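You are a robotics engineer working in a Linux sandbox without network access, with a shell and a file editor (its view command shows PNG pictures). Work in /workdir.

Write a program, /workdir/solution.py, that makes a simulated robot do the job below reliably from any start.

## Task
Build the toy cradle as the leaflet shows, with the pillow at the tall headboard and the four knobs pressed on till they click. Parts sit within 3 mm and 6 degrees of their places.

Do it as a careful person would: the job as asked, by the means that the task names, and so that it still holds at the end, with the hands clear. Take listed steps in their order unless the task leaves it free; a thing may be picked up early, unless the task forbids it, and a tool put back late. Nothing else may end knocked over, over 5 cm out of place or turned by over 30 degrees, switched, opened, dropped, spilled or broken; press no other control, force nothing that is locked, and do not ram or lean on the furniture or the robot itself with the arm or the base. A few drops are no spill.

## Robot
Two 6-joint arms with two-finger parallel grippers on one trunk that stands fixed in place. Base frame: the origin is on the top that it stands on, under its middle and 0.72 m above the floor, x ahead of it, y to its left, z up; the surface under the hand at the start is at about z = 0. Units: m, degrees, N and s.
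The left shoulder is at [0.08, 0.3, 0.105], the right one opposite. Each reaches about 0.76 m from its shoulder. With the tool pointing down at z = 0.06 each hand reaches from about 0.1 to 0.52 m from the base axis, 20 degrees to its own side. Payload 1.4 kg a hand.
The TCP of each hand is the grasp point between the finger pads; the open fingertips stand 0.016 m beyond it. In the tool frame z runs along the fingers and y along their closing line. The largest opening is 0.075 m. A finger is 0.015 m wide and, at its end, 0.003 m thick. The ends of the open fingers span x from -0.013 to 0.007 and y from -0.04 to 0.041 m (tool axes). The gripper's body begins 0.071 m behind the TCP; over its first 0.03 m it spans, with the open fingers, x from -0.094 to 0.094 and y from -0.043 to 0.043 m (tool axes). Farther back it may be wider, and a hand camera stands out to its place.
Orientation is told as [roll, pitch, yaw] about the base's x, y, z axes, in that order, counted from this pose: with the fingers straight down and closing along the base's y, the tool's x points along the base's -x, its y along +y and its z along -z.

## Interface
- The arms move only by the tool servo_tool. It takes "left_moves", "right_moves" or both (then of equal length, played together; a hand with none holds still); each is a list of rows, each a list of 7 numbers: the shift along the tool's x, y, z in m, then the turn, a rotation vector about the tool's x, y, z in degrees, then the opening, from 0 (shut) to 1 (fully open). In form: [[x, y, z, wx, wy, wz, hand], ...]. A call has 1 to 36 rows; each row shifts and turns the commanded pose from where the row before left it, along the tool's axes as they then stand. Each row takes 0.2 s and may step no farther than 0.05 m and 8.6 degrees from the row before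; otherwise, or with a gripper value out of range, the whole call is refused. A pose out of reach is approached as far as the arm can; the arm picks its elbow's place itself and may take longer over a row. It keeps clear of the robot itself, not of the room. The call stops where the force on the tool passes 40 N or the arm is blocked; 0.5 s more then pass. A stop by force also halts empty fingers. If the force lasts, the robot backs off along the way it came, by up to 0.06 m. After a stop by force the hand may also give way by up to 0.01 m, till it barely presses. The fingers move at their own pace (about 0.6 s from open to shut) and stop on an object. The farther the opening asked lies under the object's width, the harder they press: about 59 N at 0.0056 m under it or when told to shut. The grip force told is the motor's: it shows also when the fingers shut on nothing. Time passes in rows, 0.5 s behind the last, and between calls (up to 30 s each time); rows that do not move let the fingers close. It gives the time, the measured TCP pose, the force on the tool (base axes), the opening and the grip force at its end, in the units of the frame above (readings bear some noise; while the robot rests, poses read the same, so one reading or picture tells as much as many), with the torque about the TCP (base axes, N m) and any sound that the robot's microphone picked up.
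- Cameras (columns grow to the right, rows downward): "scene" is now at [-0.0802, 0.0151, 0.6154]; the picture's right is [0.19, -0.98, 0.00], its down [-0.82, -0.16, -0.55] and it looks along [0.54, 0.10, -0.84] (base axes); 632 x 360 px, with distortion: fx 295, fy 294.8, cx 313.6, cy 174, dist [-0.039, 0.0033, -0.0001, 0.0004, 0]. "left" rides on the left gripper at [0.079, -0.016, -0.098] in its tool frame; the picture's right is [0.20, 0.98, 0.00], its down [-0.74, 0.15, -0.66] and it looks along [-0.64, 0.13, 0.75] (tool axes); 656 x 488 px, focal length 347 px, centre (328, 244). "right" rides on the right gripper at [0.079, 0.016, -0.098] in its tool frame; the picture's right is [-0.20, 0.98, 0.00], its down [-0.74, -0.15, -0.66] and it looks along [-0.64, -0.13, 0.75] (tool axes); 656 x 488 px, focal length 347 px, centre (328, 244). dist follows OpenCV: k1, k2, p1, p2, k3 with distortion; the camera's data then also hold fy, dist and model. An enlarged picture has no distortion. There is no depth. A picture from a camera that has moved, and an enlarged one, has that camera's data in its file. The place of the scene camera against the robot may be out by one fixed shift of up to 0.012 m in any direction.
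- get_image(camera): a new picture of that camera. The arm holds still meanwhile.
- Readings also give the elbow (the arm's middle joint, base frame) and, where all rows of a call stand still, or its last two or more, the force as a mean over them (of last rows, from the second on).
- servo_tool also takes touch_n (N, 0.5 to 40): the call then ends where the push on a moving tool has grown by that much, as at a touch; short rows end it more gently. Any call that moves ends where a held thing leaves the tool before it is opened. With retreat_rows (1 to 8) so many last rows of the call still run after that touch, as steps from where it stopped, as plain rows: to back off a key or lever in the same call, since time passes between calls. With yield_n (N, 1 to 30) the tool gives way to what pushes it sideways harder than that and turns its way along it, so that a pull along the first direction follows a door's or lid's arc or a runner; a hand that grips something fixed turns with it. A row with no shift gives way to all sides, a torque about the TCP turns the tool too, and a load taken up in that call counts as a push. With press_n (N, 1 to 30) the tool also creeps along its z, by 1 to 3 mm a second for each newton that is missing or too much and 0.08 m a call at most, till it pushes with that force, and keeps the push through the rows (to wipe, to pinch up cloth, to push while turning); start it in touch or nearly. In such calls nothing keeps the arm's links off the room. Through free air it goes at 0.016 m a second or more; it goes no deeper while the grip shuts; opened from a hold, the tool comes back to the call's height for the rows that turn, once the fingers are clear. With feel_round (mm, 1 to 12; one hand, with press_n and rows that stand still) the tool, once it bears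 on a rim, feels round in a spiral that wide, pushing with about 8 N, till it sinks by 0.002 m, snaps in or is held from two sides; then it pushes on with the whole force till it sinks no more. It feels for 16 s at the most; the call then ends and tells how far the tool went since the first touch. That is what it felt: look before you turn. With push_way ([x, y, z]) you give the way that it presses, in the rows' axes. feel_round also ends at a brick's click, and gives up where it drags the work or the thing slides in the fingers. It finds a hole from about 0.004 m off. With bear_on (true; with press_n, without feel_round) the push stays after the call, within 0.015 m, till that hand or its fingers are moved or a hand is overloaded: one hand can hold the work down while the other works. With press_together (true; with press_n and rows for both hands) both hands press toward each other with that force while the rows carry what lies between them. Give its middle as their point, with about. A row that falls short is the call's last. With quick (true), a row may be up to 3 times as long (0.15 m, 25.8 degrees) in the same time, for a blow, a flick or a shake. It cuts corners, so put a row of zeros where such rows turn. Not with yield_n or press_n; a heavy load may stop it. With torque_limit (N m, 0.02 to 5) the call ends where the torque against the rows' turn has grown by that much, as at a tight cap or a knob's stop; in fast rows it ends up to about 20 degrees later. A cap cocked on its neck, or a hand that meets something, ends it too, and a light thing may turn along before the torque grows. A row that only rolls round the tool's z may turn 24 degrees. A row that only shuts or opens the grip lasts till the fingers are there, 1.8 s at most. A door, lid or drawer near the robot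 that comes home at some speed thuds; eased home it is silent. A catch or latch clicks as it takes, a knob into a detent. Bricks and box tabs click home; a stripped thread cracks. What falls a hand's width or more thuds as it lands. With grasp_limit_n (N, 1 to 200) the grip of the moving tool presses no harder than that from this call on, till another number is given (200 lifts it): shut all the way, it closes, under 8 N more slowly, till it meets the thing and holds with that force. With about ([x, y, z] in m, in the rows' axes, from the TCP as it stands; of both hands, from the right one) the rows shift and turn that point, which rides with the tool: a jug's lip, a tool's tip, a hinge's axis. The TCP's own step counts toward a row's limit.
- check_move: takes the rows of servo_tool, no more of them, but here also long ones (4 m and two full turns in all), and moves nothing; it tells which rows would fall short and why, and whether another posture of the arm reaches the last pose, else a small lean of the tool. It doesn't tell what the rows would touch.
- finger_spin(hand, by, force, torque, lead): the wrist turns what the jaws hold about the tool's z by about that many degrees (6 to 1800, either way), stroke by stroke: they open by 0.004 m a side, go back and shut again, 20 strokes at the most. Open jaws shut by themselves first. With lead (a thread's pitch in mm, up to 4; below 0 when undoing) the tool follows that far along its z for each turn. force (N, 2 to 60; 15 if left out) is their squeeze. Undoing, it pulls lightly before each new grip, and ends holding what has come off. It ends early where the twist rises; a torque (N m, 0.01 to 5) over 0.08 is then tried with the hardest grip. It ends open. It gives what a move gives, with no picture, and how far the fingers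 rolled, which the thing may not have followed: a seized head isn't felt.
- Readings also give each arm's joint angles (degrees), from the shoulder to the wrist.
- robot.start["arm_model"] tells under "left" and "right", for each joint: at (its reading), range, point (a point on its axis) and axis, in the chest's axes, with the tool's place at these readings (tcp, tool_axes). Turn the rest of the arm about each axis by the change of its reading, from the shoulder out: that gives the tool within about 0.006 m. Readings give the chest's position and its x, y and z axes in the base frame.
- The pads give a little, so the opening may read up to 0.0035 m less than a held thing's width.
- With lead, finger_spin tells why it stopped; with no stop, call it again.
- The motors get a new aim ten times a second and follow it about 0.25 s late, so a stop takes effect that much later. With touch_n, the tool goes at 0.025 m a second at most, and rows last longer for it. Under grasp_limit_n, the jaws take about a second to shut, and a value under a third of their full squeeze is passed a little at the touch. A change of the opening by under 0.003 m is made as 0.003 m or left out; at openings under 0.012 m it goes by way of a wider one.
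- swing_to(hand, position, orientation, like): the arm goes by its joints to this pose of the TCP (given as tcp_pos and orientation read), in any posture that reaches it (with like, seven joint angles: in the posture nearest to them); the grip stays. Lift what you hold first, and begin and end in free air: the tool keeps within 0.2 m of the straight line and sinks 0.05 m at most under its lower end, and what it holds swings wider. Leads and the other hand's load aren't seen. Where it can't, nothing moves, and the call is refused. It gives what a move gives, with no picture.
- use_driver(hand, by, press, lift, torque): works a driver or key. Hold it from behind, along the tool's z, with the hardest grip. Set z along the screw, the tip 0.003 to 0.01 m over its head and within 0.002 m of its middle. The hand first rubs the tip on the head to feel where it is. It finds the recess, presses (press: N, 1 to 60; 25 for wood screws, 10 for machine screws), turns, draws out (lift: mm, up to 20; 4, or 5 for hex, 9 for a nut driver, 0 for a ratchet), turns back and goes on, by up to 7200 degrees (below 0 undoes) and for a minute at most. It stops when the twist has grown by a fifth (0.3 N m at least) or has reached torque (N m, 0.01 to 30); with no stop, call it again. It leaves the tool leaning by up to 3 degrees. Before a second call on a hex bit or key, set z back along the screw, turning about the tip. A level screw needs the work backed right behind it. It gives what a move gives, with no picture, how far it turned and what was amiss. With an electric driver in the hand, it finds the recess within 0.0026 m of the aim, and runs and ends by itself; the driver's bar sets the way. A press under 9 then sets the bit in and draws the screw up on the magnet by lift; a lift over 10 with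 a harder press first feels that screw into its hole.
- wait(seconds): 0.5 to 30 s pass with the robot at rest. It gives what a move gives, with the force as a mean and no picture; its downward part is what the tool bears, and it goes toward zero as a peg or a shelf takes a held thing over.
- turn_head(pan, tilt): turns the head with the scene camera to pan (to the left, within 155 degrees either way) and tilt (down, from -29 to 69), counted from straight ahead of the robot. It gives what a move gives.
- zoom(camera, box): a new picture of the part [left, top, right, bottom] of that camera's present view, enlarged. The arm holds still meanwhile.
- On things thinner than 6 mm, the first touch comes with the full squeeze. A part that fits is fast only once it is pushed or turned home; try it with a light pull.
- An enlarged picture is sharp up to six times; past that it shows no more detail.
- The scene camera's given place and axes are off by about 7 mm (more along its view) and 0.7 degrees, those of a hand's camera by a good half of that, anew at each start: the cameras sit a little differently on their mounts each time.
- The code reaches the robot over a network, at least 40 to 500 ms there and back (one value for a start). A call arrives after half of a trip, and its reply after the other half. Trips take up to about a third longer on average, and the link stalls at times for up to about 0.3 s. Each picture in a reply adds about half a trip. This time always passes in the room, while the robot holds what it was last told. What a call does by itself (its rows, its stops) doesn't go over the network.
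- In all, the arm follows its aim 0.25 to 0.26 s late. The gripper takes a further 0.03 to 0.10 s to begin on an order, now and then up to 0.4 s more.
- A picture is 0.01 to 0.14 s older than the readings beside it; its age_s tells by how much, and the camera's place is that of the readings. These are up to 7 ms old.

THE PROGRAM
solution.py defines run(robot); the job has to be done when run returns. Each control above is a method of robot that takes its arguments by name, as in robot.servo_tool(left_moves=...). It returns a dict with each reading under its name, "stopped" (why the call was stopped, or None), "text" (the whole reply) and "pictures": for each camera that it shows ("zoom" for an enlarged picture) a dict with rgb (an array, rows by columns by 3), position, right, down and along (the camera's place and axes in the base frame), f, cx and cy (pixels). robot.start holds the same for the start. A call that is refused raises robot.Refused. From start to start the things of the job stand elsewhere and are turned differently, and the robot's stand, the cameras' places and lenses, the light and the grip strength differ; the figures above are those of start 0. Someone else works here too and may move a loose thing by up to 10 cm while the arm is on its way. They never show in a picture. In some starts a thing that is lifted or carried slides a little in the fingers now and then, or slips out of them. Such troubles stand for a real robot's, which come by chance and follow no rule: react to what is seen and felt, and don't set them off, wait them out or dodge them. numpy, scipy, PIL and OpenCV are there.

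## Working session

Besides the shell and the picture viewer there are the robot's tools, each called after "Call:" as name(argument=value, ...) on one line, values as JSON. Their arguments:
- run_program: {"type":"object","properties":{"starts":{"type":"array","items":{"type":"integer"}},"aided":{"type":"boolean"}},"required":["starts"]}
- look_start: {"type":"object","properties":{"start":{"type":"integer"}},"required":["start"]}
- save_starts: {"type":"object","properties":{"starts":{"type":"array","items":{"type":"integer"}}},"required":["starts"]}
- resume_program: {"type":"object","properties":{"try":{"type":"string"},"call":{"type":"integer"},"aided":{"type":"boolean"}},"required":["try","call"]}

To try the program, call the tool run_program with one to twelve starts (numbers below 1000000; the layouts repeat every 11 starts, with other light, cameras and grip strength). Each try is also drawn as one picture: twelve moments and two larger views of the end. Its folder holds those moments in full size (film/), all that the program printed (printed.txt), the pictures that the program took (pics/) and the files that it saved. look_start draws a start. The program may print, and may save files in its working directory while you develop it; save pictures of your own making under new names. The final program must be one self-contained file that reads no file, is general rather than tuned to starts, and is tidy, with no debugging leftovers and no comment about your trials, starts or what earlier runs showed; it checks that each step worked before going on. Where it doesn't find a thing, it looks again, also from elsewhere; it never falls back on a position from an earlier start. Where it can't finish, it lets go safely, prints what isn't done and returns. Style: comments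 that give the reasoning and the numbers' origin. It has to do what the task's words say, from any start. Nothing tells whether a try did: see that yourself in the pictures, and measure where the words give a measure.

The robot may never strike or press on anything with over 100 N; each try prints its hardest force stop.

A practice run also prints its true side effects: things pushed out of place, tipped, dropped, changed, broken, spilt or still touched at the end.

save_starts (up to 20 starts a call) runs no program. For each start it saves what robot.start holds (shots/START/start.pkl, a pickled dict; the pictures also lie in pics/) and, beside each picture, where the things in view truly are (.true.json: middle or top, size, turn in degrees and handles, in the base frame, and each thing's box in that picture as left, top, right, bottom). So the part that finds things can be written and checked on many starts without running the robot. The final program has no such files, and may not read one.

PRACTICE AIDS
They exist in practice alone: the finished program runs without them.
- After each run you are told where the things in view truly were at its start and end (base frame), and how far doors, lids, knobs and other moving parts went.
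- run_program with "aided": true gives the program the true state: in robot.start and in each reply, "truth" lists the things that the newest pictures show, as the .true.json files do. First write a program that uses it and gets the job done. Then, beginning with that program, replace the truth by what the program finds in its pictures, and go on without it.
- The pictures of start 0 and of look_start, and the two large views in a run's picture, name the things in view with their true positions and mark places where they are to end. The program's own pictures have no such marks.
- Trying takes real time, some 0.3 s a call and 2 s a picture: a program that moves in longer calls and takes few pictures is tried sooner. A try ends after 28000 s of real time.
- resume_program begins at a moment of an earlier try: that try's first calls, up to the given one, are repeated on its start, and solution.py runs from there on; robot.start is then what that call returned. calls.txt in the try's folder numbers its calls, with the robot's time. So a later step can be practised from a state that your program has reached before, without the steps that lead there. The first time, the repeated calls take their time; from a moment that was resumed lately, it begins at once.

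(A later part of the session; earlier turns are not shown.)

```bash
cd /workdir; cat src/c_sight.py src/d_belief.py
```

```text
# ---------------------------------------------------------------- pictures

# Hue as (log red/green, log blue/green), which shading hardly changes: each colour's mean, and how
# far it strays across and along the line from grey to it.
HUES = {TABLE: (-0.14, 0.095, 0.05, 0.09), FOAM: (-0.10, 0.04, 0.055, 0.09), WOOD: (0.20, -0.50, 0.055, 0.17),
        PINK: (0.44, -0.01, 0.09, 0.17), WHITE: (0.04, -0.10, 0.05, 0.10), BROWN: (0.33, -0.42, 0.06, 0.13),
        DARK: (0.03, -0.07, 0.06, 0.10), BLUISH: (-0.12, 0.05, 0.055, 0.09), CREAM: (0.04, -0.10, 0.05, 0.10), DULL: (0.06, -0.12, 0.06, 0.12)}
# The mattress has nearly the hue of the table's top, but is brighter or less blue, whatever the light.
PALENESS = np.array([1.5, -1.5, 1], np.float32)
# In shade, the mattress and its pillow are also told by what lies beside them: foam is paler than the
# top and bluer than all else, the pillow warmer than foam. Cues are (weights on the shades, least difference).
CUES = {FOAM: (BLUISH, [(PALENESS, 0.12), ([-1, 1, 0], 0.12)]), CREAM: (DULL, [([1, -1, 0], 0.08)])}


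def step(value, width):
    return 0.5 + 0.5 * np.tanh(value / width)


def shades(rgb):
    """Hue and log brightness; the 8 keeps the grain of black pixels from counting as colour."""
    lifted = rgb + 8
    return np.stack([np.log(lifted[..., 0] / lifted[..., 1]), np.log(lifted[..., 2] / lifted[..., 1]),
                     np.log(lifted.mean(-1))], -1)


def top_shade(shade):
    """The shade of the table's top, which is the only large blue area in any picture."""
    blueness = shade[..., 1] - shade[..., 0]
    return np.median(shade[blueness > np.percentile(blueness, 90) - 0.08], axis=0)


def colour_cast(picture):
    """The log gains on red, green and blue that light and camera put on a picture of the table."""
    u, v = top_shade(shades(cv2.GaussianBlur(picture["rgb"].astype(np.float32), (0, 0), 2)))[:2] - HUES[TABLE][:2]
    return np.clip([u, 0, v], -0.2, 0.2).astype(np.float32)


def lookup(image, pixels):
    flat = pixels.reshape(-1, 2)
    padded = np.zeros(((len(flat) // 512 + 1) * 512, 2), np.float32)
    padded[:len(flat)] = flat
    values = cv2.remap(image, padded.reshape(-1, 512, 2), None, cv2.INTER_LINEAR, borderMode=cv2.BORDER_REPLICATE)
    return values.reshape(len(padded), -1)[:len(flat)].reshape(pixels.shape[:-1] + image.shape[2:])


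class Shot:
    """A picture without distortion or colour cast, and the pose of its camera."""

    def __init__(self, picture, pose, tint):
        self.pose, self.f = pose, picture["f"]
        # Pixel (0, 0) has its middle at (0.5, 0.5) in the camera's data.
        self.middle = np.array([picture["cx"], picture["cy"]]) - 0.5
        rgb = cv2.GaussianBlur(picture["rgb"].astype(np.float32), (0, 0), 0.7)
        # Overexposed pixels are plain white under any cast.
        self.rgb = (rgb + 8) * np.exp(-tint * np.clip((255 - rgb[..., 1:2]) / 40, 0, 1)) - 8
        self.size = np.array(self.rgb.shape[1::-1])
        self.shades = shades(self.rgb)
        # Exposure differs from picture to picture, so brightness counts from that of the blue top.
        self.top = top_shade(self.shades[::2, ::2])
        if self.top[1] - self.top[0] < 0.08:
            self.top = np.r_[HUES[TABLE][:2], np.median(self.shades[..., 2])]
        self.maps = {}

    def project(self, points):
        local = apply(inv(self.pose), points)
        depth = np.maximum(local[..., 2:], 0.005)
        return local[..., :2] / depth * self.f + self.middle, depth[..., 0]

    def rays(self, pixels):
        local = np.c_[(np.atleast_2d(pixels) - self.middle) / self.f, np.ones(len(np.atleast_2d(pixels)))]
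        return local / np.linalg.norm(local, axis=1)[:, None] @ self.pose[:3, :3].T

    def at_height(self, pixels, z):
        rays, eye = self.rays(pixels), self.pose[:3, 3]
        return eye + rays * ((z - eye[2]) / np.minimum(rays[:, 2], -0.01))[:, None]

    def shows(self, pixels, border=0):
        return ((pixels > border) & (pixels < self.size - 1 - border)).all(-1)

    def likeness(self, colour, shade):
        """0 to 1: how well these shades suit a colour."""
        u, v, across, along = HUES[colour]
        way = np.array([u, v]) / math.hypot(u, v)
        du, dv, light = shade[..., 0] - u, shade[..., 1] - v, shade[..., 2] - self.top[2]
        off = ((du * way[0] + dv * way[1]) / along) ** 2 + ((du * way[1] - dv * way[0]) / across) ** 2
        hue = 1 / (1 + (off / 3) ** 2)
        if colour in (WHITE, CREAM):
            return hue * step(light + 0.15, 0.25)
        if colour == DARK:
            return hue * step(-0.15 - light, 0.25)
        if colour == FOAM:
            return hue * step((shade - self.top) @ PALENESS - 0.15, 0.3)
        return hue

    def map(self, colour, blur=0):
        if (colour, blur) not in self.maps:
            self.maps[colour, blur] = (cv2.GaussianBlur(self.map(colour), (0, 0), blur) if blur else
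                                       self.likeness(colour, self.shades).astype(np.float32))
        return self.maps[colour, blur]


class Marks:
    """Points along the visible outlines (`length` pixels) of some bodies, with outward normals and colours."""

    def __init__(self, shot, bodies, others, spacing=4.0, most=500):
        self.shot, eye = shot, shot.pose[:3, 3]
        ends, centres, colours, holes = [], [], [], []
        for body in bodies:
            own_eye = apply(inv(body.pose), eye)
            for solid in body.solids:
                if not solid.vague:
                    edges = apply(body.pose, solid.outline(own_eye))
                    ends.append(edges)
                    centres += [apply(body.pose, solid.centre)] * len(edges)
                    # A hole's rim is an edge of the face around it, with something darker beyond.
                    colours += [body.solids[0].colour if solid.colour == HOLE else solid.colour] * len(edges)
                    holes += [solid.colour == HOLE] * len(edges)
        ends = np.vstack(ends)
        pixels, depth = shot.project(ends)
        along = pixels[:, 1] - pixels[:, 0]
        length = np.linalg.norm(along, axis=1) * (depth.min(1) > 0.02)
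        total = np.cumsum(length)
        spacing = max(spacing, total[-1] / 5000)
        at = np.arange(spacing / 2, total[-1], spacing)
        edge = np.searchsorted(total, at)
        part = ((total[edge] - at) / length[edge])[:, None]
        points = ends[edge, 0] * part + ends[edge, 1] * (1 - part)
        pixels, depth = shot.project(points)
        normals = along[edge][:, ::-1] * [1, -1] / length[edge, None]
        normals *= np.sign(((pixels - shot.project(np.array(centres)[edge])[0]) * normals).sum(1))[:, None]
        colours, holes = np.array(colours)[edge], np.array(holes)[edge]
        keep = np.flatnonzero(shot.shows(pixels, 3))
        in_view, keep = len(keep) * spacing, keep[::1 + len(keep) // (3 * most)]
        # A mark counts if nothing hides it and another colour lies just beyond it.
        n, distance = len(keep), np.linalg.norm(points[keep] - eye, axis=1)
        probes = np.vstack([pixels[keep] + side * normals[keep] for side in (-0.3, 2.0)])
        hit, seen = cast(list(bodies) + list(others), eye, shot.rays(probes))
        own = np.where(holes[keep], HOLE, colours[keep])
        good = (seen[:n] == own) & (hit[:n] > distance - 0.004) & (seen[n:] != own)
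        good &= (hit[n:] > distance - 0.003) | (seen[n:] != DARK)
        # Against anything but the top, foam is told by its hue alone, which also holds in the shade.
        colours[keep[(own == FOAM) & (seen[n:] != TABLE)]] = BLUISH
        self.length, keep = in_view * good.sum() / max(n, 1), keep[good]
        keep = keep[::1 + len(keep) // most]
        self.points, self.colours, self.holes = points[keep], colours[keep], holes[keep]
        self.normals = normals[keep] * np.where(self.holes, -1, 1)[:, None]

    def __len__(self):
        return len(self.points)

    def contrast(self, points, blur):
        """For sets of moved marks: how much more of their colour lies inside than outside."""
        pixels = self.shot.project(points)[0]
        gain = np.zeros(pixels.shape[:-1])
        for colour in set(self.colours):
            mine, image = self.colours == colour, self.shot.map(colour, blur)
            out = self.normals[mine] * blur
            gain[:, mine] = lookup(image, pixels[:, mine] - out) - lookup(image, pixels[:, mine] + out)
        return gain * self.shot.shows(pixels)

    def edges(self, radius):
        """Candidate edges along each normal: their offsets in pixels, and how well each suits its mark."""
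        shot = self.shot
        offsets = np.arange(-radius - 3, radius + 4)
        line = shot.project(self.points)[0][:, None] + offsets[:, None] * self.normals[:, None]
        sideways = self.normals[:, None, ::-1] * [1, -1]
        rgb = sum(lookup(shot.rgb, line + k * sideways) for k in (-1, 0, 1)) / 3
        shade = shades(rgb)
        slope = np.linalg.norm(rgb[:, 2:] - rgb[:, :-2], axis=2)
        before, here, after = slope[:, 1:-3], slope[:, 2:-2], slope[:, 3:-1]
        peak = (here >= before) & (here > after)
        exact = offsets[3:-3] + 0.5 * (after - before) / np.maximum(2 * here - before - after, 1e-6) * peak
        inner, outer = (shade[:, :-6] + shade[:, 1:-5]) / 2, (shade[:, 6:] + shade[:, 5:-1]) / 2
        jump = (((inner - outer) * [1, 1, 0.6]) ** 2).sum(2)
        suits = np.zeros_like(jump)
        for colour in set(self.colours):
            mine = self.colours == colour
            inside, outside = shot.likeness(colour, inner[mine]), shot.likeness(colour, outer[mine])
            suits[mine] = np.sqrt(inside) * (1 - 0.7 * outside * ~self.holes[mine, None])
            if colour in CUES:
                hue, cues = CUES[colour]
                differ = np.max([step((inner - outer)[mine] @ weights - least, least) for weights, least in cues], axis=0)
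                suits[mine] = np.maximum(suits[mine], np.sqrt(shot.likeness(hue, inner[mine])) * differ)
        suits[self.holes] *= step(inner[self.holes, :, 2] - outer[self.holes, :, 2] - 0.1, 0.08)
        return exact, peak * suits * jump / (jump + 0.1 ** 2)


class Fit:
    """Moves bodies together till their outlines lie on the edges in a shot.

    The move is a twist about `anchor` with the covariance `prior`. Afterwards `pose` is the moved
    anchor, `support` the share of marks that found an edge, `surprise` the move in standard
    deviations, and `information` and `pull` what the picture alone says about a further twist.
    """

    def __init__(self, shot, bodies, others, anchor, prior):
        self.shot, self.bodies, self.others, self.anchor = shot, bodies, others, anchor
        self.prior = prior + np.diag(spread(0.05, 0.02) ** 2)
        self.twist, self.support, self.surprise = np.zeros(6), 0.0, 0.0
        self.search()
        for radius in (6, 3, 2):
            self.settle(radius)

    @property
    def pose(self):
        return self.anchor @ untwist(self.twist)

    def score(self):
        return self.support - 0.05 * max(0, self.surprise - 4)

    def beats(self, other):
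        """Whether this fit needs a far less unlikely move, or explains more of the outline without hiding the rest."""
        if other.surprise > max(4, self.surprise + 1) and self.support > max(0.8, other.support - 0.03):
            return True
        return (len(self.marks) >= 35 and self.score() > max(0.65, other.score() + 0.04 + 4 / len(self.marks))
                and (other.score() < 0.5 or self.support * self.marks.length > 1.05 * other.support * other.marks.length))

    def moved(self):
        return [body.moved(self.pose @ inv(self.anchor)) for body in self.bodies]

    def search(self):
        """A shrinking cloud of random moves finds the right valley on blurred colour maps."""
        random = np.random.default_rng(0)
        marks = Marks(self.shot, self.bodies, self.others, spacing=5, most=160)
        local, stiffness = apply(inv(self.anchor), marks.points), np.linalg.inv(self.prior)
        cloud = self.prior
        for _ in range(10 if len(marks) > 5 else 0):
            twists = self.twist + random.standard_normal((300, 6)) @ np.linalg.cholesky(cloud).T
            turns = Rotation.from_rotvec(twists[:, 3:]).as_matrix()
            points = apply(self.anchor, local @ turns.transpose(0, 2, 1) + twists[:, None, :3])
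            scatter = np.percentile((self.shot.project(points[:40])[0] * marks.normals).sum(2).std(0), 75)
            if scatter < 1.2:
                break
            score = marks.contrast(points, 2 ** int(np.clip(math.log2(scatter), 1, 4))).mean(1)
            best = twists[np.argsort(0.002 * (twists @ stiffness * twists).sum(1) - score)[:30]]
            self.twist, cloud = best.mean(0), 0.25 * cloud + 0.9 * np.cov(best.T)

    def settle(self, radius):
        """Weighted least squares on the edges within `radius` pixels, trusting nearer ones more and more."""
        shot, here = self.shot, self.pose
        self.marks = marks = Marks(shot, self.moved(), self.others)
        if len(marks) < 8:
            self.support = 0.0
            return
        pixels, depth = shot.project(marks.points)
        local = apply(inv(here), marks.points)
        rates = [((shot.project(apply(here @ untwist(1e-5 * axis), local))[0] - pixels) * marks.normals).sum(1) / 1e-5
                 for axis in np.eye(6)]
        # A third of a pixel for the picture and 0.15 mm for the shapes. Blur and glare also move all
        # edges in or out alike, which would pass for distance; that is a seventh unknown.
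        noise = np.hypot(0.35, 0.15 * MM * shot.f / depth)
        rates = np.array(rates + [0.6 * noise]).T
        offsets, suits = marks.edges(radius)
        stiffness, change = np.eye(7), np.zeros(7)
        stiffness[:6, :6] = np.linalg.inv(self.prior)
        for width in np.geomspace(radius / 2, 0.5, 7):
            miss = offsets - (rates @ change)[:, None]
            votes = suits * np.exp(-0.5 * miss ** 2 / (width ** 2 + noise ** 2)[:, None])
            strength = votes.sum(1)
            aim = (votes * offsets).sum(1) / (strength + 1e-9)
            # Neighbouring marks err together, so four count as one.
            weighted = rates.T * strength / (strength + 0.15) / noise ** 2 / 4
            information, pull = weighted @ rates, weighted @ aim
            change = np.linalg.solve(information + stiffness, pull - stiffness @ np.r_[self.twist, 0])
        share = information[:6, 6] / (information[6, 6] + 1)
        self.information = information[:6, :6] - np.outer(share, information[6, :6])
        self.pull = pull[:6] - share * pull[6] - self.information @ change[:6]
        self.twist = twist(untwist(self.twist) @ untwist(change[:6]))
        self.surprise = math.sqrt(self.twist @ stiffness[:6, :6] @ self.twist)
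        self.hits = strength > 0.15
        self.support = float(self.hits.mean())

    def fill(self):
        """How much of the area that the bodies should show has their colour."""
        shot, bodies = self.shot, self.moved()
        corners = np.clip(shot.project(np.vstack([body.corners() for body in bodies]))[0], 0, shot.size - 1)
        pixels = np.random.default_rng(0).uniform(corners.min(0), corners.max(0), (1500, 2))
        eye, rays = shot.pose[:3, 3], shot.rays(pixels)
        depth, colours = cast(bodies, eye, rays)
        seen = (depth < cast(self.others, eye, rays)[0]) & (colours != HOLE)
        colours[colours == FOAM] = BLUISH
        votes = [lookup(shot.map(colour), pixels[seen & (colours == colour)]) for colour in set(colours[seen])]
        return float((np.concatenate(votes) > 0.2).mean()) if votes else 0.0


# ---------------------------------------------------------------- what is known, and how well

class Belief:
    """One Kalman filter over all poses and calibrations. A pose errs by a twist in its own frame."""

    def __init__(self):
        self.value, self.slot, self.covariance = {}, {}, np.zeros((0, 0))

    def set(self, name, value, variance):
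        if name not in self.slot:
            self.slot[name] = len(self.covariance) + np.arange(len(variance))
            self.covariance = np.pad(self.covariance, (0, len(variance)))
        self.value[name] = value
        self.loosen(name, variance, keep=0)

    def loosen(self, name, variance, keep=1.0):
        slot = self.slot[name]
        self.covariance[slot] *= keep
        self.covariance[:, slot] *= keep
        self.covariance[np.ix_(slot, slot)] += variance

    @staticmethod
    def nudged(value, change):
        return value + change if value.ndim == 1 else value @ untwist(change)

    def rates(self, function, names):
        """How the pose that `function` gives twists with each unknown."""
        rates, back = np.zeros((6, len(self.covariance))), inv(function())
        for name in set(names):
            value, slot = self.value[name], self.slot[name]
            for column, axis in zip(slot, np.eye(len(slot))):
                self.value[name] = self.nudged(value, 1e-5 * axis)
                rates[:, column] = twist(back @ function()) / 1e-5
            self.value[name] = value
        return rates

    def doubt(self, function, names):
        rates = self.rates(function, names)
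        return rates @ self.covariance @ rates.T

    def observe(self, function, names, fit):
        """Takes in a fit of the pose that `function` gives; repeated, as first errors are large."""
        # However many pixels agree, one picture is not trusted to better than this.
        damping = np.linalg.inv(np.eye(6) + fit.information @ np.diag(spread(0.1, 0.08) ** 2))
        information, pull = damping @ fit.information, damping @ fit.pull
        seen, start, change = inv(fit.shot.pose) @ fit.pose, dict(self.value), np.zeros(len(self.covariance))
        for _ in range(3 if norm(fit.twist[3:]) > DEG else 1):
            rates = self.rates(function, names)
            reach = self.covariance @ rates.T
            gain = reach @ np.linalg.inv(np.eye(6) + information @ rates @ reach)
            change = gain @ (pull - information @ (twist(inv(seen) @ function()) - rates @ change))
            self.value = {name: self.nudged(value, change[self.slot[name]]) for name, value in start.items()}
        shrunk = self.covariance - gain @ information @ reach.T
        self.covariance = (shrunk + shrunk.T) / 2


class Placed:
    """Something with an uncertain pose, in the room or on its parent."""

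    def __init__(self, belief, parent, local, sigma):
        self.belief = belief
        self.put(parent, local, sigma)

    def put(self, parent, local, sigma):
        self.parent = parent
        self.belief.set(self, untwist(twist(local)), np.zeros((6, 6)))
        self.loosen(sigma)

    def loosen(self, sigma):
        """Adds doubt along the parent's axes, turning about the pivot."""
        local = self.belief.value[self]
        carry = adjoint(inv(local) @ shift(*self.pivot()))
        self.belief.loosen(self, carry @ np.diag(sigma ** 2) @ carry.T)

    def pivot(self):
        return self.local()[:3, 3]

    def local(self):
        return self.belief.value[self]

    def pose(self):
        return self.parent.pose() @ self.local() if self.parent else self.local()

    def names(self):
        return [self] + (self.parent.names() if self.parent else [])


class Thing(Placed):
    """A part, the cradle's floor, the holder or a leaflet.

    `seat` is the place in the cradle that it has taken. Once a part has been lost it counts as `strayed`,
    and `haunts` are the (parent, pose) pairs that it may have dropped back into.
    """

    def __init__(self, belief, kind, parent, local, sigma):
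        self.kind, self.solids, self.found, self.seat, self.grip = kind, SHAPES[kind], parent is not None, None, None
        self.strayed, self.haunts = False, [(parent, local)] if parent else []
        super().__init__(belief, parent, local, sigma)

    def known(self):
        return self.found and (not isinstance(self.parent, Thing) or self.parent.found)

    def held(self):
        return isinstance(self.parent, Arm)

    def lies(self):
        return lean(self.pose()) > 45

    def pivot(self):
        return PINCH if self.held() else super().pivot()

    def body(self):
        return Body(self.solids, self.pose())


class Camera(Placed):
    def __init__(self, robot, name, belief, parent, local, sigma):
        super().__init__(belief, parent, local, sigma)
        self.robot, self.name, self.lens = robot, name, robot.start["pictures"][name]
        self.size, self.tint = np.array(self.lens["rgb"].shape[1::-1]), colour_cast(self.lens)

    def whole(self):
        """The scene camera's lens distorts, but not in an enlargement, even of the whole view."""
        if self.parent:
            return Shot(self.robot.get_image(camera=self.name)["pictures"][self.name], self.pose(), self.tint)
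        return self.zoom(np.zeros(2), self.size)

    def zoom(self, low, high):
        reply = self.robot.zoom(camera=self.name, box=[float(edge) for edge in (*low, *high)])
        return Shot(reply["pictures"]["zoom"], self.pose(), self.tint)

    def close_up(self, points, margin):
        """A picture of these points and `margin` around them, enlarged at most the six times that stay sharp."""
        local = apply(inv(self.pose()), points)
        flat = local[:, :2] / np.maximum(local[:, 2:], 0.02)
        square = np.minimum((flat ** 2).sum(1, keepdims=True), 2)
        k1, k2 = self.lens.get("dist", (0, 0))[:2]
        pixels = flat * (1 + k1 * square + k2 * square ** 2) * self.lens["f"] + [self.lens["cx"], self.lens["cy"]]
        pixels = np.clip(pixels, 0, self.size)
        span = np.ptp(pixels, axis=0) + 2 * margin * self.lens["f"] / max(local[:, 2].mean(), 0.05)
        half = self.size / 2 * np.clip((span / self.size).max(), 1 / 6, 1)
        middle = np.clip((pixels.min(0) + pixels.max(0)) / 2, half, self.size - half)
        return self.zoom(middle - half, middle + half)
```

```bash
cd /workdir; cat src/e_arm.py src/f_world.py
```

```text
# ---------------------------------------------------------------- moving an arm

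# How far each joint's command may stray before friction lets it follow, in degrees, and the joints'
# stiffness in N m a radian; both from the readings as small moves and presses are made.
STICTION = np.array([0.55, 1.1, 0.95, 0.8, 0.7, 0.75])
STIFFNESS = np.array([80, 80, 80, 10, 10, 10])
# With the elbow shaken against the other joints the fingertips stay nearly where they are.
SHAKE = STICTION * [1, 1, -1, 1, 1, 1]
FULL_OPENING, FINGERTIP = 75 * MM, 16 * MM
FIRM, GENTLE = 200, 8
PINCH = np.array([0, 0, 8 * MM])


class Setback(Exception):
    """Something didn't go as planned; looking and planning anew may mend it."""


class Arm(Placed):
    """An arm's true tool pose is its readings, plus joint offsets and flex, plus a local remainder."""

    REMAINDER = spread(1.2, 0.25)

    def __init__(self, robot, hand, belief):
        super().__init__(belief, None, np.eye(4), self.REMAINDER)
        self.robot, self.hand = robot, hand
        # The readings are told to be 2 to 6 degrees off, most of it in the wrist. Flex is in degrees a metre.
        belief.set(hand, np.zeros(9), np.diag(np.array([0.6, 1.2, 1.5, 1.5, 1.5, 3, 2, 2, 3]) ** 2))
        self.camera = Camera(robot, hand, belief, self, camera_mount(hand), spread([3.5, 3.5, 3.5], 0.3))
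        self.joints = self.command = self.reading(robot.start)
        self.width = self.opening = robot.start[hand + "_width"]
        self.sag, self.clicks, self.ceiling = np.zeros(6), 0, 0.0

    def reading(self, reply):
        axes = Rotation.from_euler("xyz", reply[self.hand + "_orientation"], degrees=True).as_matrix() @ DOWN
        return inverse(self.hand, frame(axes, reply[self.hand + "_tcp_pos"]))

    def offsets(self, joints):
        """True less read angles; shoulder, elbow and wrist bend with the level length of what they carry."""
        known = self.belief.value[self.hand]
        slopes = (np.cumsum(joints[1:4]) - [0, BEND, 0]) * DEG
        levers = np.cumsum((np.array([UPPER_ARM, FOREARM, 0.15]) * np.sin(slopes))[::-1])[::-1]
        return known[:6] + np.r_[0, known[6:] * (levers - [0.4, 0.3, 0.05]), 0, 0]

    def pose_at(self, joints):
        return forward(self.hand, joints + self.offsets(joints)) @ self.local()

    def pose(self):
        return self.pose_at(self.joints)

    def aim(self, pose):
        """The readings at which the tool truly has this pose."""
        true = inverse(self.hand, pose @ inv(self.local()))
        return true - self.offsets(true - self.offsets(true))

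    def names(self):
        return [self, self.hand]

    def pivot(self):
        return np.zeros(3)

    def bodies(self):
        return gripper(self.pose(), self.width) + links(self.hand, self.joints)

    def note(self, reply, slack):
        """Takes in a reply. What was learnt of the remainder fades over 0.2 m or 60 degrees of travel."""
        joints = self.reading(reply)
        travel = twist(inv(forward(self.hand, self.joints)) @ forward(self.hand, joints))
        keep = math.exp(-norm(travel[:3]) / 0.2 - norm(travel[3:]) / (60 * DEG))
        self.belief.value[self] = untwist(keep * twist(self.local()))
        self.belief.loosen(self, np.diag((1 - keep ** 2) * self.REMAINDER ** 2 + slack ** 2), keep)
        self.joints, self.width = joints, reply[self.hand + "_width"]
        self.clicks += "snap" in reply["text"] or "click" in reply["text"]

    def rows(self, start, end):
        """Rows from one command to another, evenly in the joints, within 35 mm and 7 degrees each."""
        count = 1
        while True:
            poses = [forward(self.hand, joints) for joints in np.linspace(start, end, count + 1)]
            steps = np.array([twist(inv(a) @ b) for a, b in zip(poses, poses[1:])]) / spread(1000, 1)
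            excess = max(np.linalg.norm(steps[:, :3], axis=1).max() / 0.035, np.linalg.norm(steps[:, 3:], axis=1).max() / 7)
            if excess <= 1:
                return [step.tolist() + [min(1.0, self.opening / FULL_OPENING)] for step in steps]
            count = math.ceil(count * excess)

    def play(self, commands, slack=spread(0.7, 0.1), **options):
        """Commands these joint angles in turn. `slack` is how far gear play may leave the tool from its reading."""
        rows = [row for a, b in zip([self.command] + commands, commands) for row in self.rows(a, b)]
        for first in range(0, len(rows), 36):
            reply = self.robot.servo_tool(**{self.hand + "_moves": rows[first:first + 36]}, **options)
            self.note(reply, slack)
            if reply["stopped"]:
                # A stop sets the command to the reading.
                self.command = self.joints
                raise Setback(reply["stopped"])
        self.command = commands[-1]

    def glide(self, path, pace=90.0):
        """Goes through these readings, each joint's command led by its friction so that the tool keeps to them.

        The joints trail unequally, the more the faster they turn; `pace` limits their degrees a row.
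        """
        commands = []
        for start, end in zip([self.joints] + path, path):
            lead = STICTION * np.clip((end - start) / 0.3, -0.8, 0.8)
            commands += list(np.linspace(start, end, 2 + int(np.abs(end - start).max() / pace))[1:] + self.sag + lead)
        self.play(commands + commands[-1:])

    def shake(self, joints, sizes):
        """Rocks the command about these angles, two rows to a side; the joints end up in the middle of their friction."""
        centre = joints + self.sag
        self.play([centre + SHAKE * size * (-1) ** k for k, size in enumerate(sizes) for _ in range(2)] + [centre] * 2,
                  spread(0.25, 0.04))

    def settle(self, joints):
        """Comes to rest at these readings, to about half a millimetre once the sag here is known."""
        self.shake(joints, np.linspace(1.8, 0.5, 14))
        self.sag = self.sag + 0.65 * np.clip(joints - self.joints, -2, 2)

    def raised(self, joints, height):
        """These readings with the shoulder alone turned to lift the pinch by about `height`."""
        lever = norm(apply(forward(self.hand, joints), PINCH)[:2] - arm_base(self.hand)[:2]) - SHOULDER_OUT
        return joints - [0, height / lever / DEG, 0, 0, 0, 0]

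    def lower(self, height):
        """Sinks by the shoulder alone, so friction keeps the other joints just where they have settled.

        If something is in the way, the push ends at about 3 N.
        """
        goal, command = self.raised(self.joints, -height)[1], self.command.copy()
        command[1] = goal + self.sag[1] + 0.5 * STICTION[1]
        for _ in range(4):
            self.play(list(np.linspace(self.command, command, 4)[1:]), spread(0.1, 0.02))
            if goal - self.joints[1] < 0.06:
                break
            command[1] += min(goal - self.joints[1], 0.45)

    def wind_up(self, force):
        """How far the command must lead each joint for the pinch to exert this force and no other."""
        places = [apply(forward(self.hand, self.joints + 0.01 * axis), PINCH) for axis in np.eye(6)]
        levers = (np.array(places) - apply(forward(self.hand, self.joints), PINCH)) / (0.01 * DEG)
        return levers @ force / STIFFNESS / DEG

    def relax(self):
        self.play([self.joints + self.sag] * 2)

    def open(self, opening):
        self.opening = opening
        self.play([self.command], spread(0.1, 0.02))

    def shut(self, force):
        """The gripper may start 0.5 s late, and a gentle grip closes slowly, so the rows wait for it."""
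        self.opening = 0.0
        self.play([self.command] * (4 if force == FIRM else 12), spread(0.1, 0.02), grasp_limit_n=force)


# ---------------------------------------------------------------- finding things and keeping track of them

# Where the boards and spindles stand in the holder, and how many of each part the leaflet lists.
IN_HOLDER = [("headboard", 71.2, 0), ("footboard", 21.1, 0)] + [("spindle", x, y) for x in (-29, -75) for y in (-30, 30)]
ON_TABLE = ["mattress", "rail", "rail", "knob", "knob", "knob", "knob"]
# How a part lies once it has fallen over, with its middle above the origin; the knob's head is its thicker end.
LYING = {kind: frame(ry(tilt), (-middle * MM, 0, height * MM)) for kind, tilt, middle, height in (
    ("headboard", 90, 40, 7), ("footboard", 90, 32, 7), ("spindle", 90, 33, 7.55), ("knob", 83.4, 12, 8.4))}
# Doubts as (x, y, z in mm; about x, y, z in degrees).
IN_ITS_HOLE = spread(0.15, 0.15)
LET_GO = spread([0.6, 0.6, 2.5], [1.5, 1.5, 0.5])
ASKEW = spread([5, 5, 6], [8, 8, 5])
JUST_SPOTTED = spread([8, 8, 0.1], [0.05, 0.05, 5])
TUMBLED = spread([8, 8, 0.1], [0.05, 0.05, 15])
NUDGED = spread([3, 3, 0], [0, 0, 2])
SHOVED = spread([15, 15, 0], [0, 0, 10])
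SLID = spread([5, 0.3, 5], [1, 10, 1])
# How much of its outline and area must match before a thing counts as found. Many small pink things
# pass for a knob in part, and a leaflet is white against a pale wall.
PROOF = {"knob": 0.85, "leaflet": 0.5}
# The grid on the table in which things are sought.
PLAN_CELL = 0.003
PLAN = np.stack(np.mgrid[-0.02:0.76:PLAN_CELL, -0.75:0.75:PLAN_CELL], -1)


class World:
    """The robot's cameras and arms, and the things they have seen."""

    def __init__(self, robot):
        self.robot, self.belief, self.sought = robot, Belief(), []
        self.arms = [Arm(robot, hand, self.belief) for hand in SIDE]
        self.told = np.eye(4)
        # Its place is told to be off by 7 mm, more along its view, and a fixed 12 mm at most, and by 0.7 degrees.
        self.scene = Camera(robot, "scene", self.belief, None, self.told, spread([9, 9, 14], 0.6))

    def turn_head(self, pan, tilt):
        """The camera's error turns along with it."""
        self.robot.turn_head(pan=pan, tilt=tilt)
        picture = self.robot.get_image(camera="scene")["pictures"]["scene"]
        axes = Rotation.from_matrix(np.array([picture["right"], picture["down"], picture["along"]]).T).as_matrix()
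        told, self.told = self.told, frame(axes, picture["position"])
        self.belief.value[self.scene] = self.told @ inv(told) @ self.scene.local()
        self.scene.loosen(spread(2, 0.2))

    @property
    def things(self):
        return [thing for thing in self.sought if thing.known()]

    def of_kind(self, kind):
        return [thing for thing in self.things if thing.kind == kind]

    def family(self, thing):
        """A thing and the parts that have their proper places on it."""
        return [thing] + [other for other in self.sought if other.parent is thing and (other.seat or thing.kind == "holder")]

    def bodies(self, but=()):
        return [Body(SHAPES["mast"], np.eye(4))] + [thing.body() for thing in self.things if thing not in but] + [
            body for arm in self.arms if arm not in but for body in arm.bodies()]

    def occluders(self, camera, but=()):
        """All that may hide something from a camera, which its own housing doesn't."""
        arm = camera.parent
        if not arm:
            return self.bodies(but)
        palm = Body(SHAPES["palm"][:1], arm.pose())
        return self.bodies([arm, *but]) + [palm] + ([] if arm in but else arm.bodies()[:2])

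    def measure(self, shot, camera, thing, extra=None):
        """Fits a thing and what sits on it, or an arm's fingers, allowing for the `extra` doubt."""
        kept = self.belief.covariance.copy()
        if extra is not None:
            thing.loosen(extra)
        prior = self.belief.doubt(lambda: inv(camera.pose()) @ thing.pose(), camera.names() + thing.names())
        self.belief.covariance, shot.pose = kept, camera.pose()
        group = [thing] if thing in self.arms else self.family(thing)
        bodies = thing.bodies()[:2] if thing in self.arms else [member.body() for member in group]
        return Fit(shot, bodies, self.occluders(camera, group), thing.pose(), prior)

    def accept(self, fit, camera, thing, extra=None):
        if extra is not None:
            thing.loosen(extra)
        self.belief.observe(lambda: inv(camera.pose()) @ thing.pose(), camera.names() + thing.names(), fit)

    def see(self, shot, camera, thing, extras=()):
        """Looks for a thing where it is expected, then with each of the wider doubts in turn.

        Returns how well it matches, 0 if it isn't there, or None if too little of it shows to tell.
        """
        best, chosen = self.measure(shot, camera, thing), None
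        if len(best.marks) < 20:
            return None
        for extra in extras:
            if best.score() < 0.8 or best.surprise > 4:
                fit = self.measure(shot, camera, thing, extra)
                if fit.beats(best):
                    best, chosen = fit, extra
        if best.score() < 0.5 or best.fill() < 0.6:
            return 0.0
        self.accept(best, camera, thing, chosen)
        return best.score()

    def close_up(self, camera, *things):
        points = np.vstack([member.body().corners() for thing in things for member in self.family(thing)])
        return camera.close_up(points, 0.02)

    def plan_view(self, shot, colour, height, but=()):
        """A colour's map as seen from above, at some height, without what known things hide."""
        pixels, depth = shot.project(np.dstack([PLAN, np.full(PLAN.shape[:2], height)]))
        image = shot.map(colour).copy()
        for body in self.bodies(but):
            for solid in body.solids:
                corners, ahead = shot.project(apply(body.pose, solid.corners))
                if ahead.min() > 0.05:
                    cv2.fillConvexPoly(image, cv2.convexHull(corners.clip(-9999, 9999).round().astype(np.int32)), 0)
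        return lookup(image, pixels) * shot.shows(pixels) * (depth > 0.02)

    def guesses(self, shot, bodies, tops=(), flatten=1, yaws=range(0, 360, 6)):
        """The level moves that take these bodies to where their colours stand out most, by their scores."""
        patches = {}
        for body in bodies:
            for solid in body.solids:
                if not solid.vague and solid.colour != HOLE and (solid.colour != WOOD or solid.radius > 0.05):
                    patches.setdefault(solid.colour, []).append(apply(body.pose, solid.corners) * flatten)
        views = {colour: self.plan_view(shot, colour, np.mean([np.ptp(c[:, 2]) * 0.7 + c[:, 2].min() for c in patch]), tops)
                 for colour, patch in patches.items()}
        table = self.plan_view(shot, TABLE, 0)
        half = 6 + int(np.linalg.norm(np.vstack(sum(patches.values(), []))[:, :2], axis=1).max() / PLAN_CELL)
        best, best_yaw = np.full(table.shape, -1.0), np.zeros(table.shape)
        for yaw in yaws:
            masks = {colour: np.zeros((2 * half + 1,) * 2, np.uint8) for colour in patches}
            for colour, patch in patches.items():
                for corners in patch:
                    cells = ((corners @ rz(yaw).T)[:, 1::-1] / PLAN_CELL + half) * 16
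                    cv2.fillConvexPoly(masks[colour], cv2.convexHull(cells.astype(np.int32)), 1, shift=4)
            whole = np.maximum.reduce(list(masks.values()))
            ring = cv2.dilate(whole, np.ones((9, 9))) - cv2.dilate(whole, np.ones((3, 3)))
            score = 0.3 * cv2.filter2D(table, -1, ring / ring.sum(dtype=np.float32))
            for colour, mask in masks.items():
                score += cv2.filter2D(views[colour], -1, (mask / mask.sum() - ring / ring.sum()).astype(np.float32)) / len(masks)
            best_yaw[score > best] = yaw
            best = np.maximum(best, score)
        found = {}
        while len(found) < 6 and best.max() > 0.25:
            cell = np.unravel_index(best.argmax(), best.shape)
            found[best[cell]] = frame(rz(best_yaw[cell]), (*PLAN[cell], 0))
            cv2.circle(best, (int(cell[1]), int(cell[0])), max(7, half // 3), -1, -1)
        return found

    def add(self, kind, parent=None, local=np.eye(4), sigma=JUST_SPOTTED):
        self.sought.append(Thing(self.belief, kind, parent, local, sigma))
        return self.sought[-1]

    def confirm(self, camera, thing, parent, poses, doubts, shot=None):
        """Tries a thing at some guessed poses near each other, in one enlarged picture; later doubts must do better."""
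        trials = []
        for (rank, doubt), pose in itertools.product(enumerate(doubts), poses):
            thing.put(parent, pose, doubt)
            shot = shot or self.close_up(camera, thing)
            fit = self.measure(shot, camera, thing)
            trials.append((min(fit.support, fit.fill()) * (len(fit.marks) >= 20) - 0.08 * rank, fit, pose, doubt))
        score, fit, pose, doubt = max(trials, key=lambda trial: trial[0])
        # It can't lie within a known thing, nor be a known one of its kind seen again.
        thing.found = score >= PROOF.get(thing.kind, 0.65) and not any(
            clearance(skin(fit.moved()), [other.body()], 0) < (-3 if other.kind == thing.kind else -8) * MM
            for other in self.things if other is not parent)
        thing.put(parent if thing.found else None, pose, doubt)
        if thing.found:
            self.accept(fit, camera, thing)
        return thing.found

    def seek(self, camera, overview, thing):
        """Finds a thing that stands on the table anew, with all that sits on it."""
        overview.pose = camera.pose()
        if thing.strayed:
            return self.seek_stray(camera, overview, thing)
        bodies = [member.body().moved(inv(thing.pose())) for member in self.family(thing)]
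        if thing.kind == "leaflet":
            # A leaflet faces the robot, and only its lower part has the table to both sides.
            return any(self.confirm(camera, thing, None, [pose], [JUST_SPOTTED + SHOVED], overview)
                       for pose in self.guesses(overview, bodies, (), [0.7, 1, 0], range(-42, 43, 6)).values())
        # From afar the two ends of a thing look much alike.
        turns = (0, 180) if len(bodies) > 1 or thing.kind == "mattress" else (0,)
        return any(self.confirm(camera, thing, None, [pose @ frame(rz(turn)) for turn in turns], [JUST_SPOTTED])
                   for pose in self.guesses(overview, bodies).values())

    def seek_stray(self, camera, overview, thing):
        """A lost part may be back where it was, or lie upright or on its side on the table or on a flat thing."""
        if any(self.confirm(camera, thing, parent, [local], [LET_GO, ASKEW])
               for parent, local in thing.haunts if parent is None or parent.found):
            return True
        rests = ([LYING[thing.kind]] if thing.kind in LYING else []) + ([np.eye(4)] if thing.kind in ON_TABLE else [])
        tops, guesses = [top for top in self.things if top.kind in ("holder", "floor", "mattress")], {}
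        for top in [None] + tops:
            lift = shift(z=apply(top.pose(), top.solids[0].corners)[:, 2].max() if top else 0)
            for score, pose in self.guesses(overview, [Body(thing.solids, lift @ rests[0])], tops if top else ()).items():
                # Only on the table does the blue around a part add to its score.
                if not top or top.solids[0].gap((inv(top.pose()) @ pose @ lift)[None, :3, 3]) < 5 * MM:
                    guesses[score + 0.3 * bool(top)] = pose @ lift
        turns = [frame(rz(turn)) for turn in range(0, 360, 45 if thing.kind == "knob" else 180)]
        return any(self.confirm(camera, thing, None, [guesses[score] @ turn @ rest for rest in rests for turn in turns],
                                [TUMBLED, TUMBLED + ASKEW]) for score in sorted(guesses)[:-7:-1])
```

```bash
cd /workdir; cat src/g_plan.py
```

```text
# ---------------------------------------------------------------- planning

class Grip:
    """A way to hold a part: the tool's pose in the part's frame, and the openings before and after closing."""

    def __init__(self, hold, width, cost, opening, force):
        self.hold, self.width, self.cost, self.opening, self.force = hold, width, cost, opening, force
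        self.parting = opening if force == FIRM else width + 4 * MM

    def holds(self, width):
        """Whether an opening means that the part is between the fingers; pads give 3.5 mm, foam by a third."""
        return (self.width - 4.5 * MM if self.force == FIRM else 0.3 * self.width) < width < self.width + 2 * MM


def grips(point, yaws, width, cost=0.0, room=18, force=FIRM):
    """Grips with the fingertips at `point`. The wedge-shaped fingers stand upright at a tilt of 20 degrees."""
    return [Grip(tool(np.array(point) * MM, yaw, tilt) @ shift(z=-FINGERTIP), width * MM, cost + ((tilt - 18) / 22) ** 2,
                 (width + room) * MM, force)
            for yaw in yaws for tilt in range(-20, 41, 10)]


def steep_grips(point, yaws, width, room=18):
    """Grips for a part on its side, 3 mm past its axis.

    The hand clears the table at tilts from -35 to 40 degrees, so those near 55 and -50 here can also stand it up.
    """
    return [Grip(tool(np.array(point) * MM, yaw, tilt) @ shift(z=3 * MM - FINGERTIP), width * MM, 5, (width + room) * MM, FIRM)
            for yaw in yaws for tilt in (-80, -70, -60, -50, 55, 60, 70, 90, 110)]


PEG_GRIPS = [grip for y in (-45, 45) for grip in grips((0, y, 70), range(0, 360, 45), 6.6, 4)
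             + steep_grips((0, y, 76), (0, 180), 6.6, 10)]
GRIPS = {
    "headboard": grips((0, 0, 63), (90, 270), 7) + PEG_GRIPS,
    "footboard": grips((0, 0, 33), (90, 270), 7) + PEG_GRIPS,
    "spindle": grips((0, 0, 29), (0,), 15) + steep_grips((0, 0, 36), (0,), 15),
    # With the pillow far from the hand's camera, it is hard to see where the mattress ends.
    "mattress": [grip for x in (-10, -5, 0, 5, 10) for yaw, cost in ((0, 1.2), (180, 0))
                 for grip in grips((x, 0, 7), (yaw,), 58, cost + abs(x) / 50, 16, GENTLE)]
    + grips((53, 0, 20.5), (90, 270), 34, 2, force=GENTLE) + grips((53, 0, 20.5), (0, 180), 46, 2, force=GENTLE),
    "rail": [grip for x in (-40, 0, 40) for grip in grips((x, 0, 3.5), (0, 180), 16, abs(x) / 30)],
    "knob": grips((0, 0, 9.5), (0,), 20) + steep_grips((0, 0, 15), (0,), 20),
}
STROKES = grips((0, 0, 17.5), range(0, 360, 45), 0, room=10)
# The turns about its z that leave a part as it was, and how far it slides over pegs or into holes.
SPINS = {"headboard": (0, 180), "footboard": (0, 180), "spindle": range(0, 360, 15), "mattress": (0,), "rail": (0, 180),
         "knob": range(0, 360, 15)}
TURNED = ("spindle", "knob")
ENTRY = {"headboard": 11 * MM, "footboard": 11 * MM, "spindle": 11 * MM, "mattress": 0.0, "rail": 19 * MM, "knob": 9 * MM}
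# The other toy's parts are not modelled; they are all lower than this.
CLUTTER = 0.05


def ranked(options):
    """Those of some (cost, ...) options that are possible, the cheapest first."""
    return sorted((option for option in options if option[0] < math.inf), key=lambda option: option[0])


def strain(arm, pose):
    """A cost for joints near their ends, a wrist far from straight and a long reach, where the arm settles poorly.

    The pose must allow a lift of 15 mm.
    """
    offsets = arm.belief.value[arm.hand][:6]
    joints = inverse(arm.hand, pose) - offsets
    margin = leeway(joints)
    if margin > 2:
        margin = min(margin, leeway(inverse(arm.hand, shift(z=15 * MM) @ pose) - offsets))
    if margin <= 2:
        return math.inf
    reach = norm(pose[:2, 3] - arm_base(arm.hand)[:2])
    return (max(0, 22 - margin) / 12) ** 2 + ((joints[4] - 90) / 35) ** 2 + (joints[5] / 80) ** 2 + (max(0, reach - 0.38) / 0.2) ** 2


def stooping(pose, opening):
    """A cost for a hand whose body comes low over the clutter; infinite if it meets the table."""
    low = [body.corners()[:, 2].min() for body in gripper(pose, opening)]
    return math.inf if min(low) < 0.5 * MM or low[2] < 0.012 else (max(0, CLUTTER - low[2]) / 0.02) ** 2


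def column(arm, pose, rise):
    """Readings from a pose straight up; where the arm can't go straight, the shoulder swings it up."""
    path, height = [arm.aim(pose)], 0.0
    while height < rise - 1e-6:
        stride = min(6 * MM + height / 3, 20 * MM, rise - height)
        joints = arm.aim(shift(z=stride) @ arm.pose_at(path[-1]))
        path.append(joints if leeway(joints) > 1 else arm.raised(path[-1], stride))
        height += stride
    return path


def stance(arm, bearing, radius, height, tilt):
    """Readings with the hand at a bearing from its shoulder, counted outward."""
    yaw = SIDE[arm.hand] * bearing
    return arm.aim(tool(arm_base(arm.hand) * [1, 1, 0] + rz(yaw) @ [radius, 0, height], yaw, tilt))


class Station:
    """One end of a move: the poses that a part may have there, each with a cost, among the other things."""

    def __init__(self, planner, thing, pose, placing):
        self.planner, self.thing, self.pose, self.placing, self.known = planner, thing, pose, placing, {}
        # The fingers can't follow the mattress all the way down between the spindles.
        drops = range(0, 32, 4) if placing and thing.kind == "mattress" else (0,)
        self.poses = [(drop / 20, shift(z=drop * MM) @ pose @ frame(rz(spin))) for spin in SPINS[thing.kind] for drop in drops]
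        self.obstacles = planner.obstacles(thing)
        near = planner.part_points(but=[thing])
        near = near[np.linalg.norm(near[:, :2] - pose[:2, 3], axis=1) < 0.16]
        own = Body(SHAPES[thing.kind], pose).corners()[:, 2]
        self.rise = max(near[:, 2].max(initial=CLUTTER), own.max()) + 0.025 - own.min()

    def options(self, arm, grip):
        return sorted(((cost + strain(arm, pose @ grip.hold), k) for k, (cost, pose) in enumerate(self.poses)))

    def bound(self, arm, grip):
        return self.options(arm, grip)[0][0]

    def crowding(self, arm, grip, pose):
        """A cost for stooping, and for coming within 6 mm of anything on the way down to a pose."""
        part, opening = Body(SHAPES[self.thing.kind], inv(grip.hold)), grip.parting if self.placing else grip.opening
        hand, cost = gripper(np.eye(4), opening), stooping(pose, opening)
        if cost == math.inf:
            return cost
        poses = [arm.pose_at(joints) for joints in column(arm, pose, self.rise)]
        gap = self.obstacles.gap(hand, poses, 6 * MM)
        if gap > 0 and not self.placing:
            gap = Obstacles([part.moved(pose)]).gap(hand, poses, gap)
        if gap > 0:
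            free = [above for above in poses if above[2, 3] > pose[2, 3] + ENTRY[self.thing.kind] + 6 * MM]
            gap = self.obstacles.gap([part], free, gap)
        return math.inf if gap < MM else cost + 3 * (1 - gap / (6 * MM)) ** 2

    def best(self, arm, grip):
        """The least cost of this arm and grip here, and the part's pose that has it."""
        if (arm, grip) not in self.known:
            best = (math.inf, None)
            for cost, k in self.options(arm, grip):
                if cost < best[0]:
                    cost += self.crowding(arm, grip, self.poses[k][1] @ grip.hold)
                    best = min(best, (cost, self.poses[k][1]), key=lambda option: option[0])
            self.known[arm, grip] = best
        return self.known[arm, grip]

    def ways(self, grips):
        """Every arm with every one of these grips that can be used here, as (cost, arm, grip), the best first."""
        return ranked((grip.cost + self.best(arm, grip)[0], arm, grip) for arm in self.planner.arms for grip in grips)


class Move:
    """A part's way from one station to another in one hand; its cost is infinite if there is none."""

    def __init__(self, source, target):
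        self.source, self.target, self.cost, planner = source, target, math.inf, source.planner
        ways = [(grip.cost + 0.5 * planner.tried.count((arm, grip)), arm, grip)
                for arm in planner.arms for grip in GRIPS[source.thing.kind]]
        bounds = [cost + source.bound(arm, grip) + target.bound(arm, grip) for cost, arm, grip in ways]
        for k in np.argsort(bounds):
            cost, arm, grip = ways[k]
            if bounds[k] < self.cost and cost + source.best(arm, grip)[0] < self.cost:
                cost += source.best(arm, grip)[0] + target.best(arm, grip)[0]
                if cost < self.cost:
                    self.cost, self.arm, self.grip = cost, arm, grip


class Planner(World):
    def __init__(self, robot):
        super().__init__(robot)
        self.tried = []

    def part_points(self, but):
        return skin([thing.body() for thing in self.things if thing.kind != "leaflet" and thing not in but])

    def obstacles(self, thing):
        """All but the thing and the arms, of which only the feet count, as the other arm makes way."""
        return Obstacles(self.bodies([thing, *self.arms]) + [links(arm.hand, arm.joints)[0] for arm in self.arms])

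    def in_hand(self, arm):
        return next((thing for thing in self.things if thing.parent is arm), None)

    def route(self, arm, goal):
        """The shortest of some paths, lifted or drawn in at either end, that keeps 20 mm clear if any does."""
        start, thing = arm.joints, self.in_hand(arm)
        load = gripper(np.eye(4), max(arm.width, arm.opening)) + ([Body(SHAPES[thing.kind], thing.local())] if thing else [])
        obstacles, corners = self.obstacles(thing), np.vstack([body.corners() for body in load])

        def gap(path):
            poses = [arm.pose_at(joints) for a, b in zip(path, path[1:])
                     for joints in np.linspace(a, b, 2 + int(np.abs(b - a).max() / 3))]
            return obstacles.gap(load, poses, min(0.02, min(apply(pose, corners)[:, 2].min() for pose in poses) - CLUTTER))

        def ways_out(joints):
            lifted = arm.raised(joints, 0.05)
            drawn_in = [stance(arm, -joints[0], radius, 0.24, 25) * [1, 1, 1, 1, 1, 0] + joints * [0, 0, 0, 0, 0, 1]
                        for radius in (0.28, 0.2)]
            return [[], [lifted]] + [[via] for via in drawn_in] + [[lifted, via] for via in drawn_in]

        paths = [[start] + out + into[::-1] + [goal] for out in ways_out(start) for into in ways_out(goal)]
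        paths.sort(key=lambda path: np.abs(np.diff(path, axis=0)).max(1).sum())
        wanted, best = min(gap([start, start]), gap([goal, goal])) - MM, (-math.inf, None)
        for path in paths:
            best = max(best, (gap(path), path), key=lambda option: option[0])
            if best[0] >= wanted:
                break
        if best[0] < min(wanted, 5 * MM):
            raise Setback("no clear way for the arm")
        return best[1][1:]

    def free_spots(self, kind, rest, overview):
        """The level moves that leave a part at rest with 12 mm of bare table around it."""
        overview.pose = self.scene.pose()
        blue = (self.plan_view(overview, TABLE, 0) > 0.3).astype(np.uint8)
        room = cv2.distanceTransform(cv2.morphologyEx(blue, cv2.MORPH_CLOSE, np.ones((3, 3))), cv2.DIST_L2, 3) * PLAN_CELL
        outline = skin([Body(SHAPES[kind], rest)])[::5]
        for (x, y), yaw in itertools.product(PLAN[45:190:7, 90:410:7].reshape(-1, 2), range(0, 360, 30)):
            spot = frame(rz(yaw), (x, y, 0))
            cells = ((apply(spot, outline)[:, :2] - PLAN[0, 0]) / PLAN_CELL).astype(int)
            if room[cells[:, 0], cells[:, 1]].min() > 0.012:
                yield spot

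    def stopover(self, thing, ways, targets, overview):
        """The best (cost, arm, grip, pose) for putting a part on the table in one of these ways.

        If there are targets, the cost of taking it on to one of them counts too.
        """
        kind, spots = thing.kind, []
        legs = [ways] + ([ranked(way for target in targets for way in target.ways(GRIPS[kind]))] if targets else [])
        # A board or spindle may stand on its pegs, but will easily topple.
        upright = (0, np.eye(4)) if kind in ON_TABLE else (12, shift(z=ENTRY[kind]))
        for risk, rest in [upright] + ([(0, LYING[kind])] if kind in LYING else []):
            turns = [rest @ frame(rz(spin)) for spin in (0, 180) if spin in SPINS[kind]]
            holds = [ranked((cost + stooping(turn @ grip.hold, grip.opening), arm, turn @ grip.hold)
                            for cost, arm, grip in leg for turn in turns)[:10] for leg in legs]
            spots += [(risk + sum(min(cost + strain(arm, spot @ hold) for cost, arm, hold in leg) for leg in holds), risk, spot @ rest)
                      for spot in (self.free_spots(kind, rest, overview) if all(holds) else [])]
        best = (math.inf, None, None, None)
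        for bound, risk, pose in ranked(spots)[:60:3]:
            if bound < best[0] - 0.5:
                landing, leaving = Station(self, thing, pose, True), Station(self, thing, pose, False)
                more = risk + min((Move(leaving, target).cost for target in targets), default=0)
                for cost, arm, grip in ways:
                    if more + cost + landing.bound(arm, grip) < best[0]:
                        best = min(best, (more + cost + landing.best(arm, grip)[0], arm, grip, pose), key=lambda way: way[0])
        return best
```

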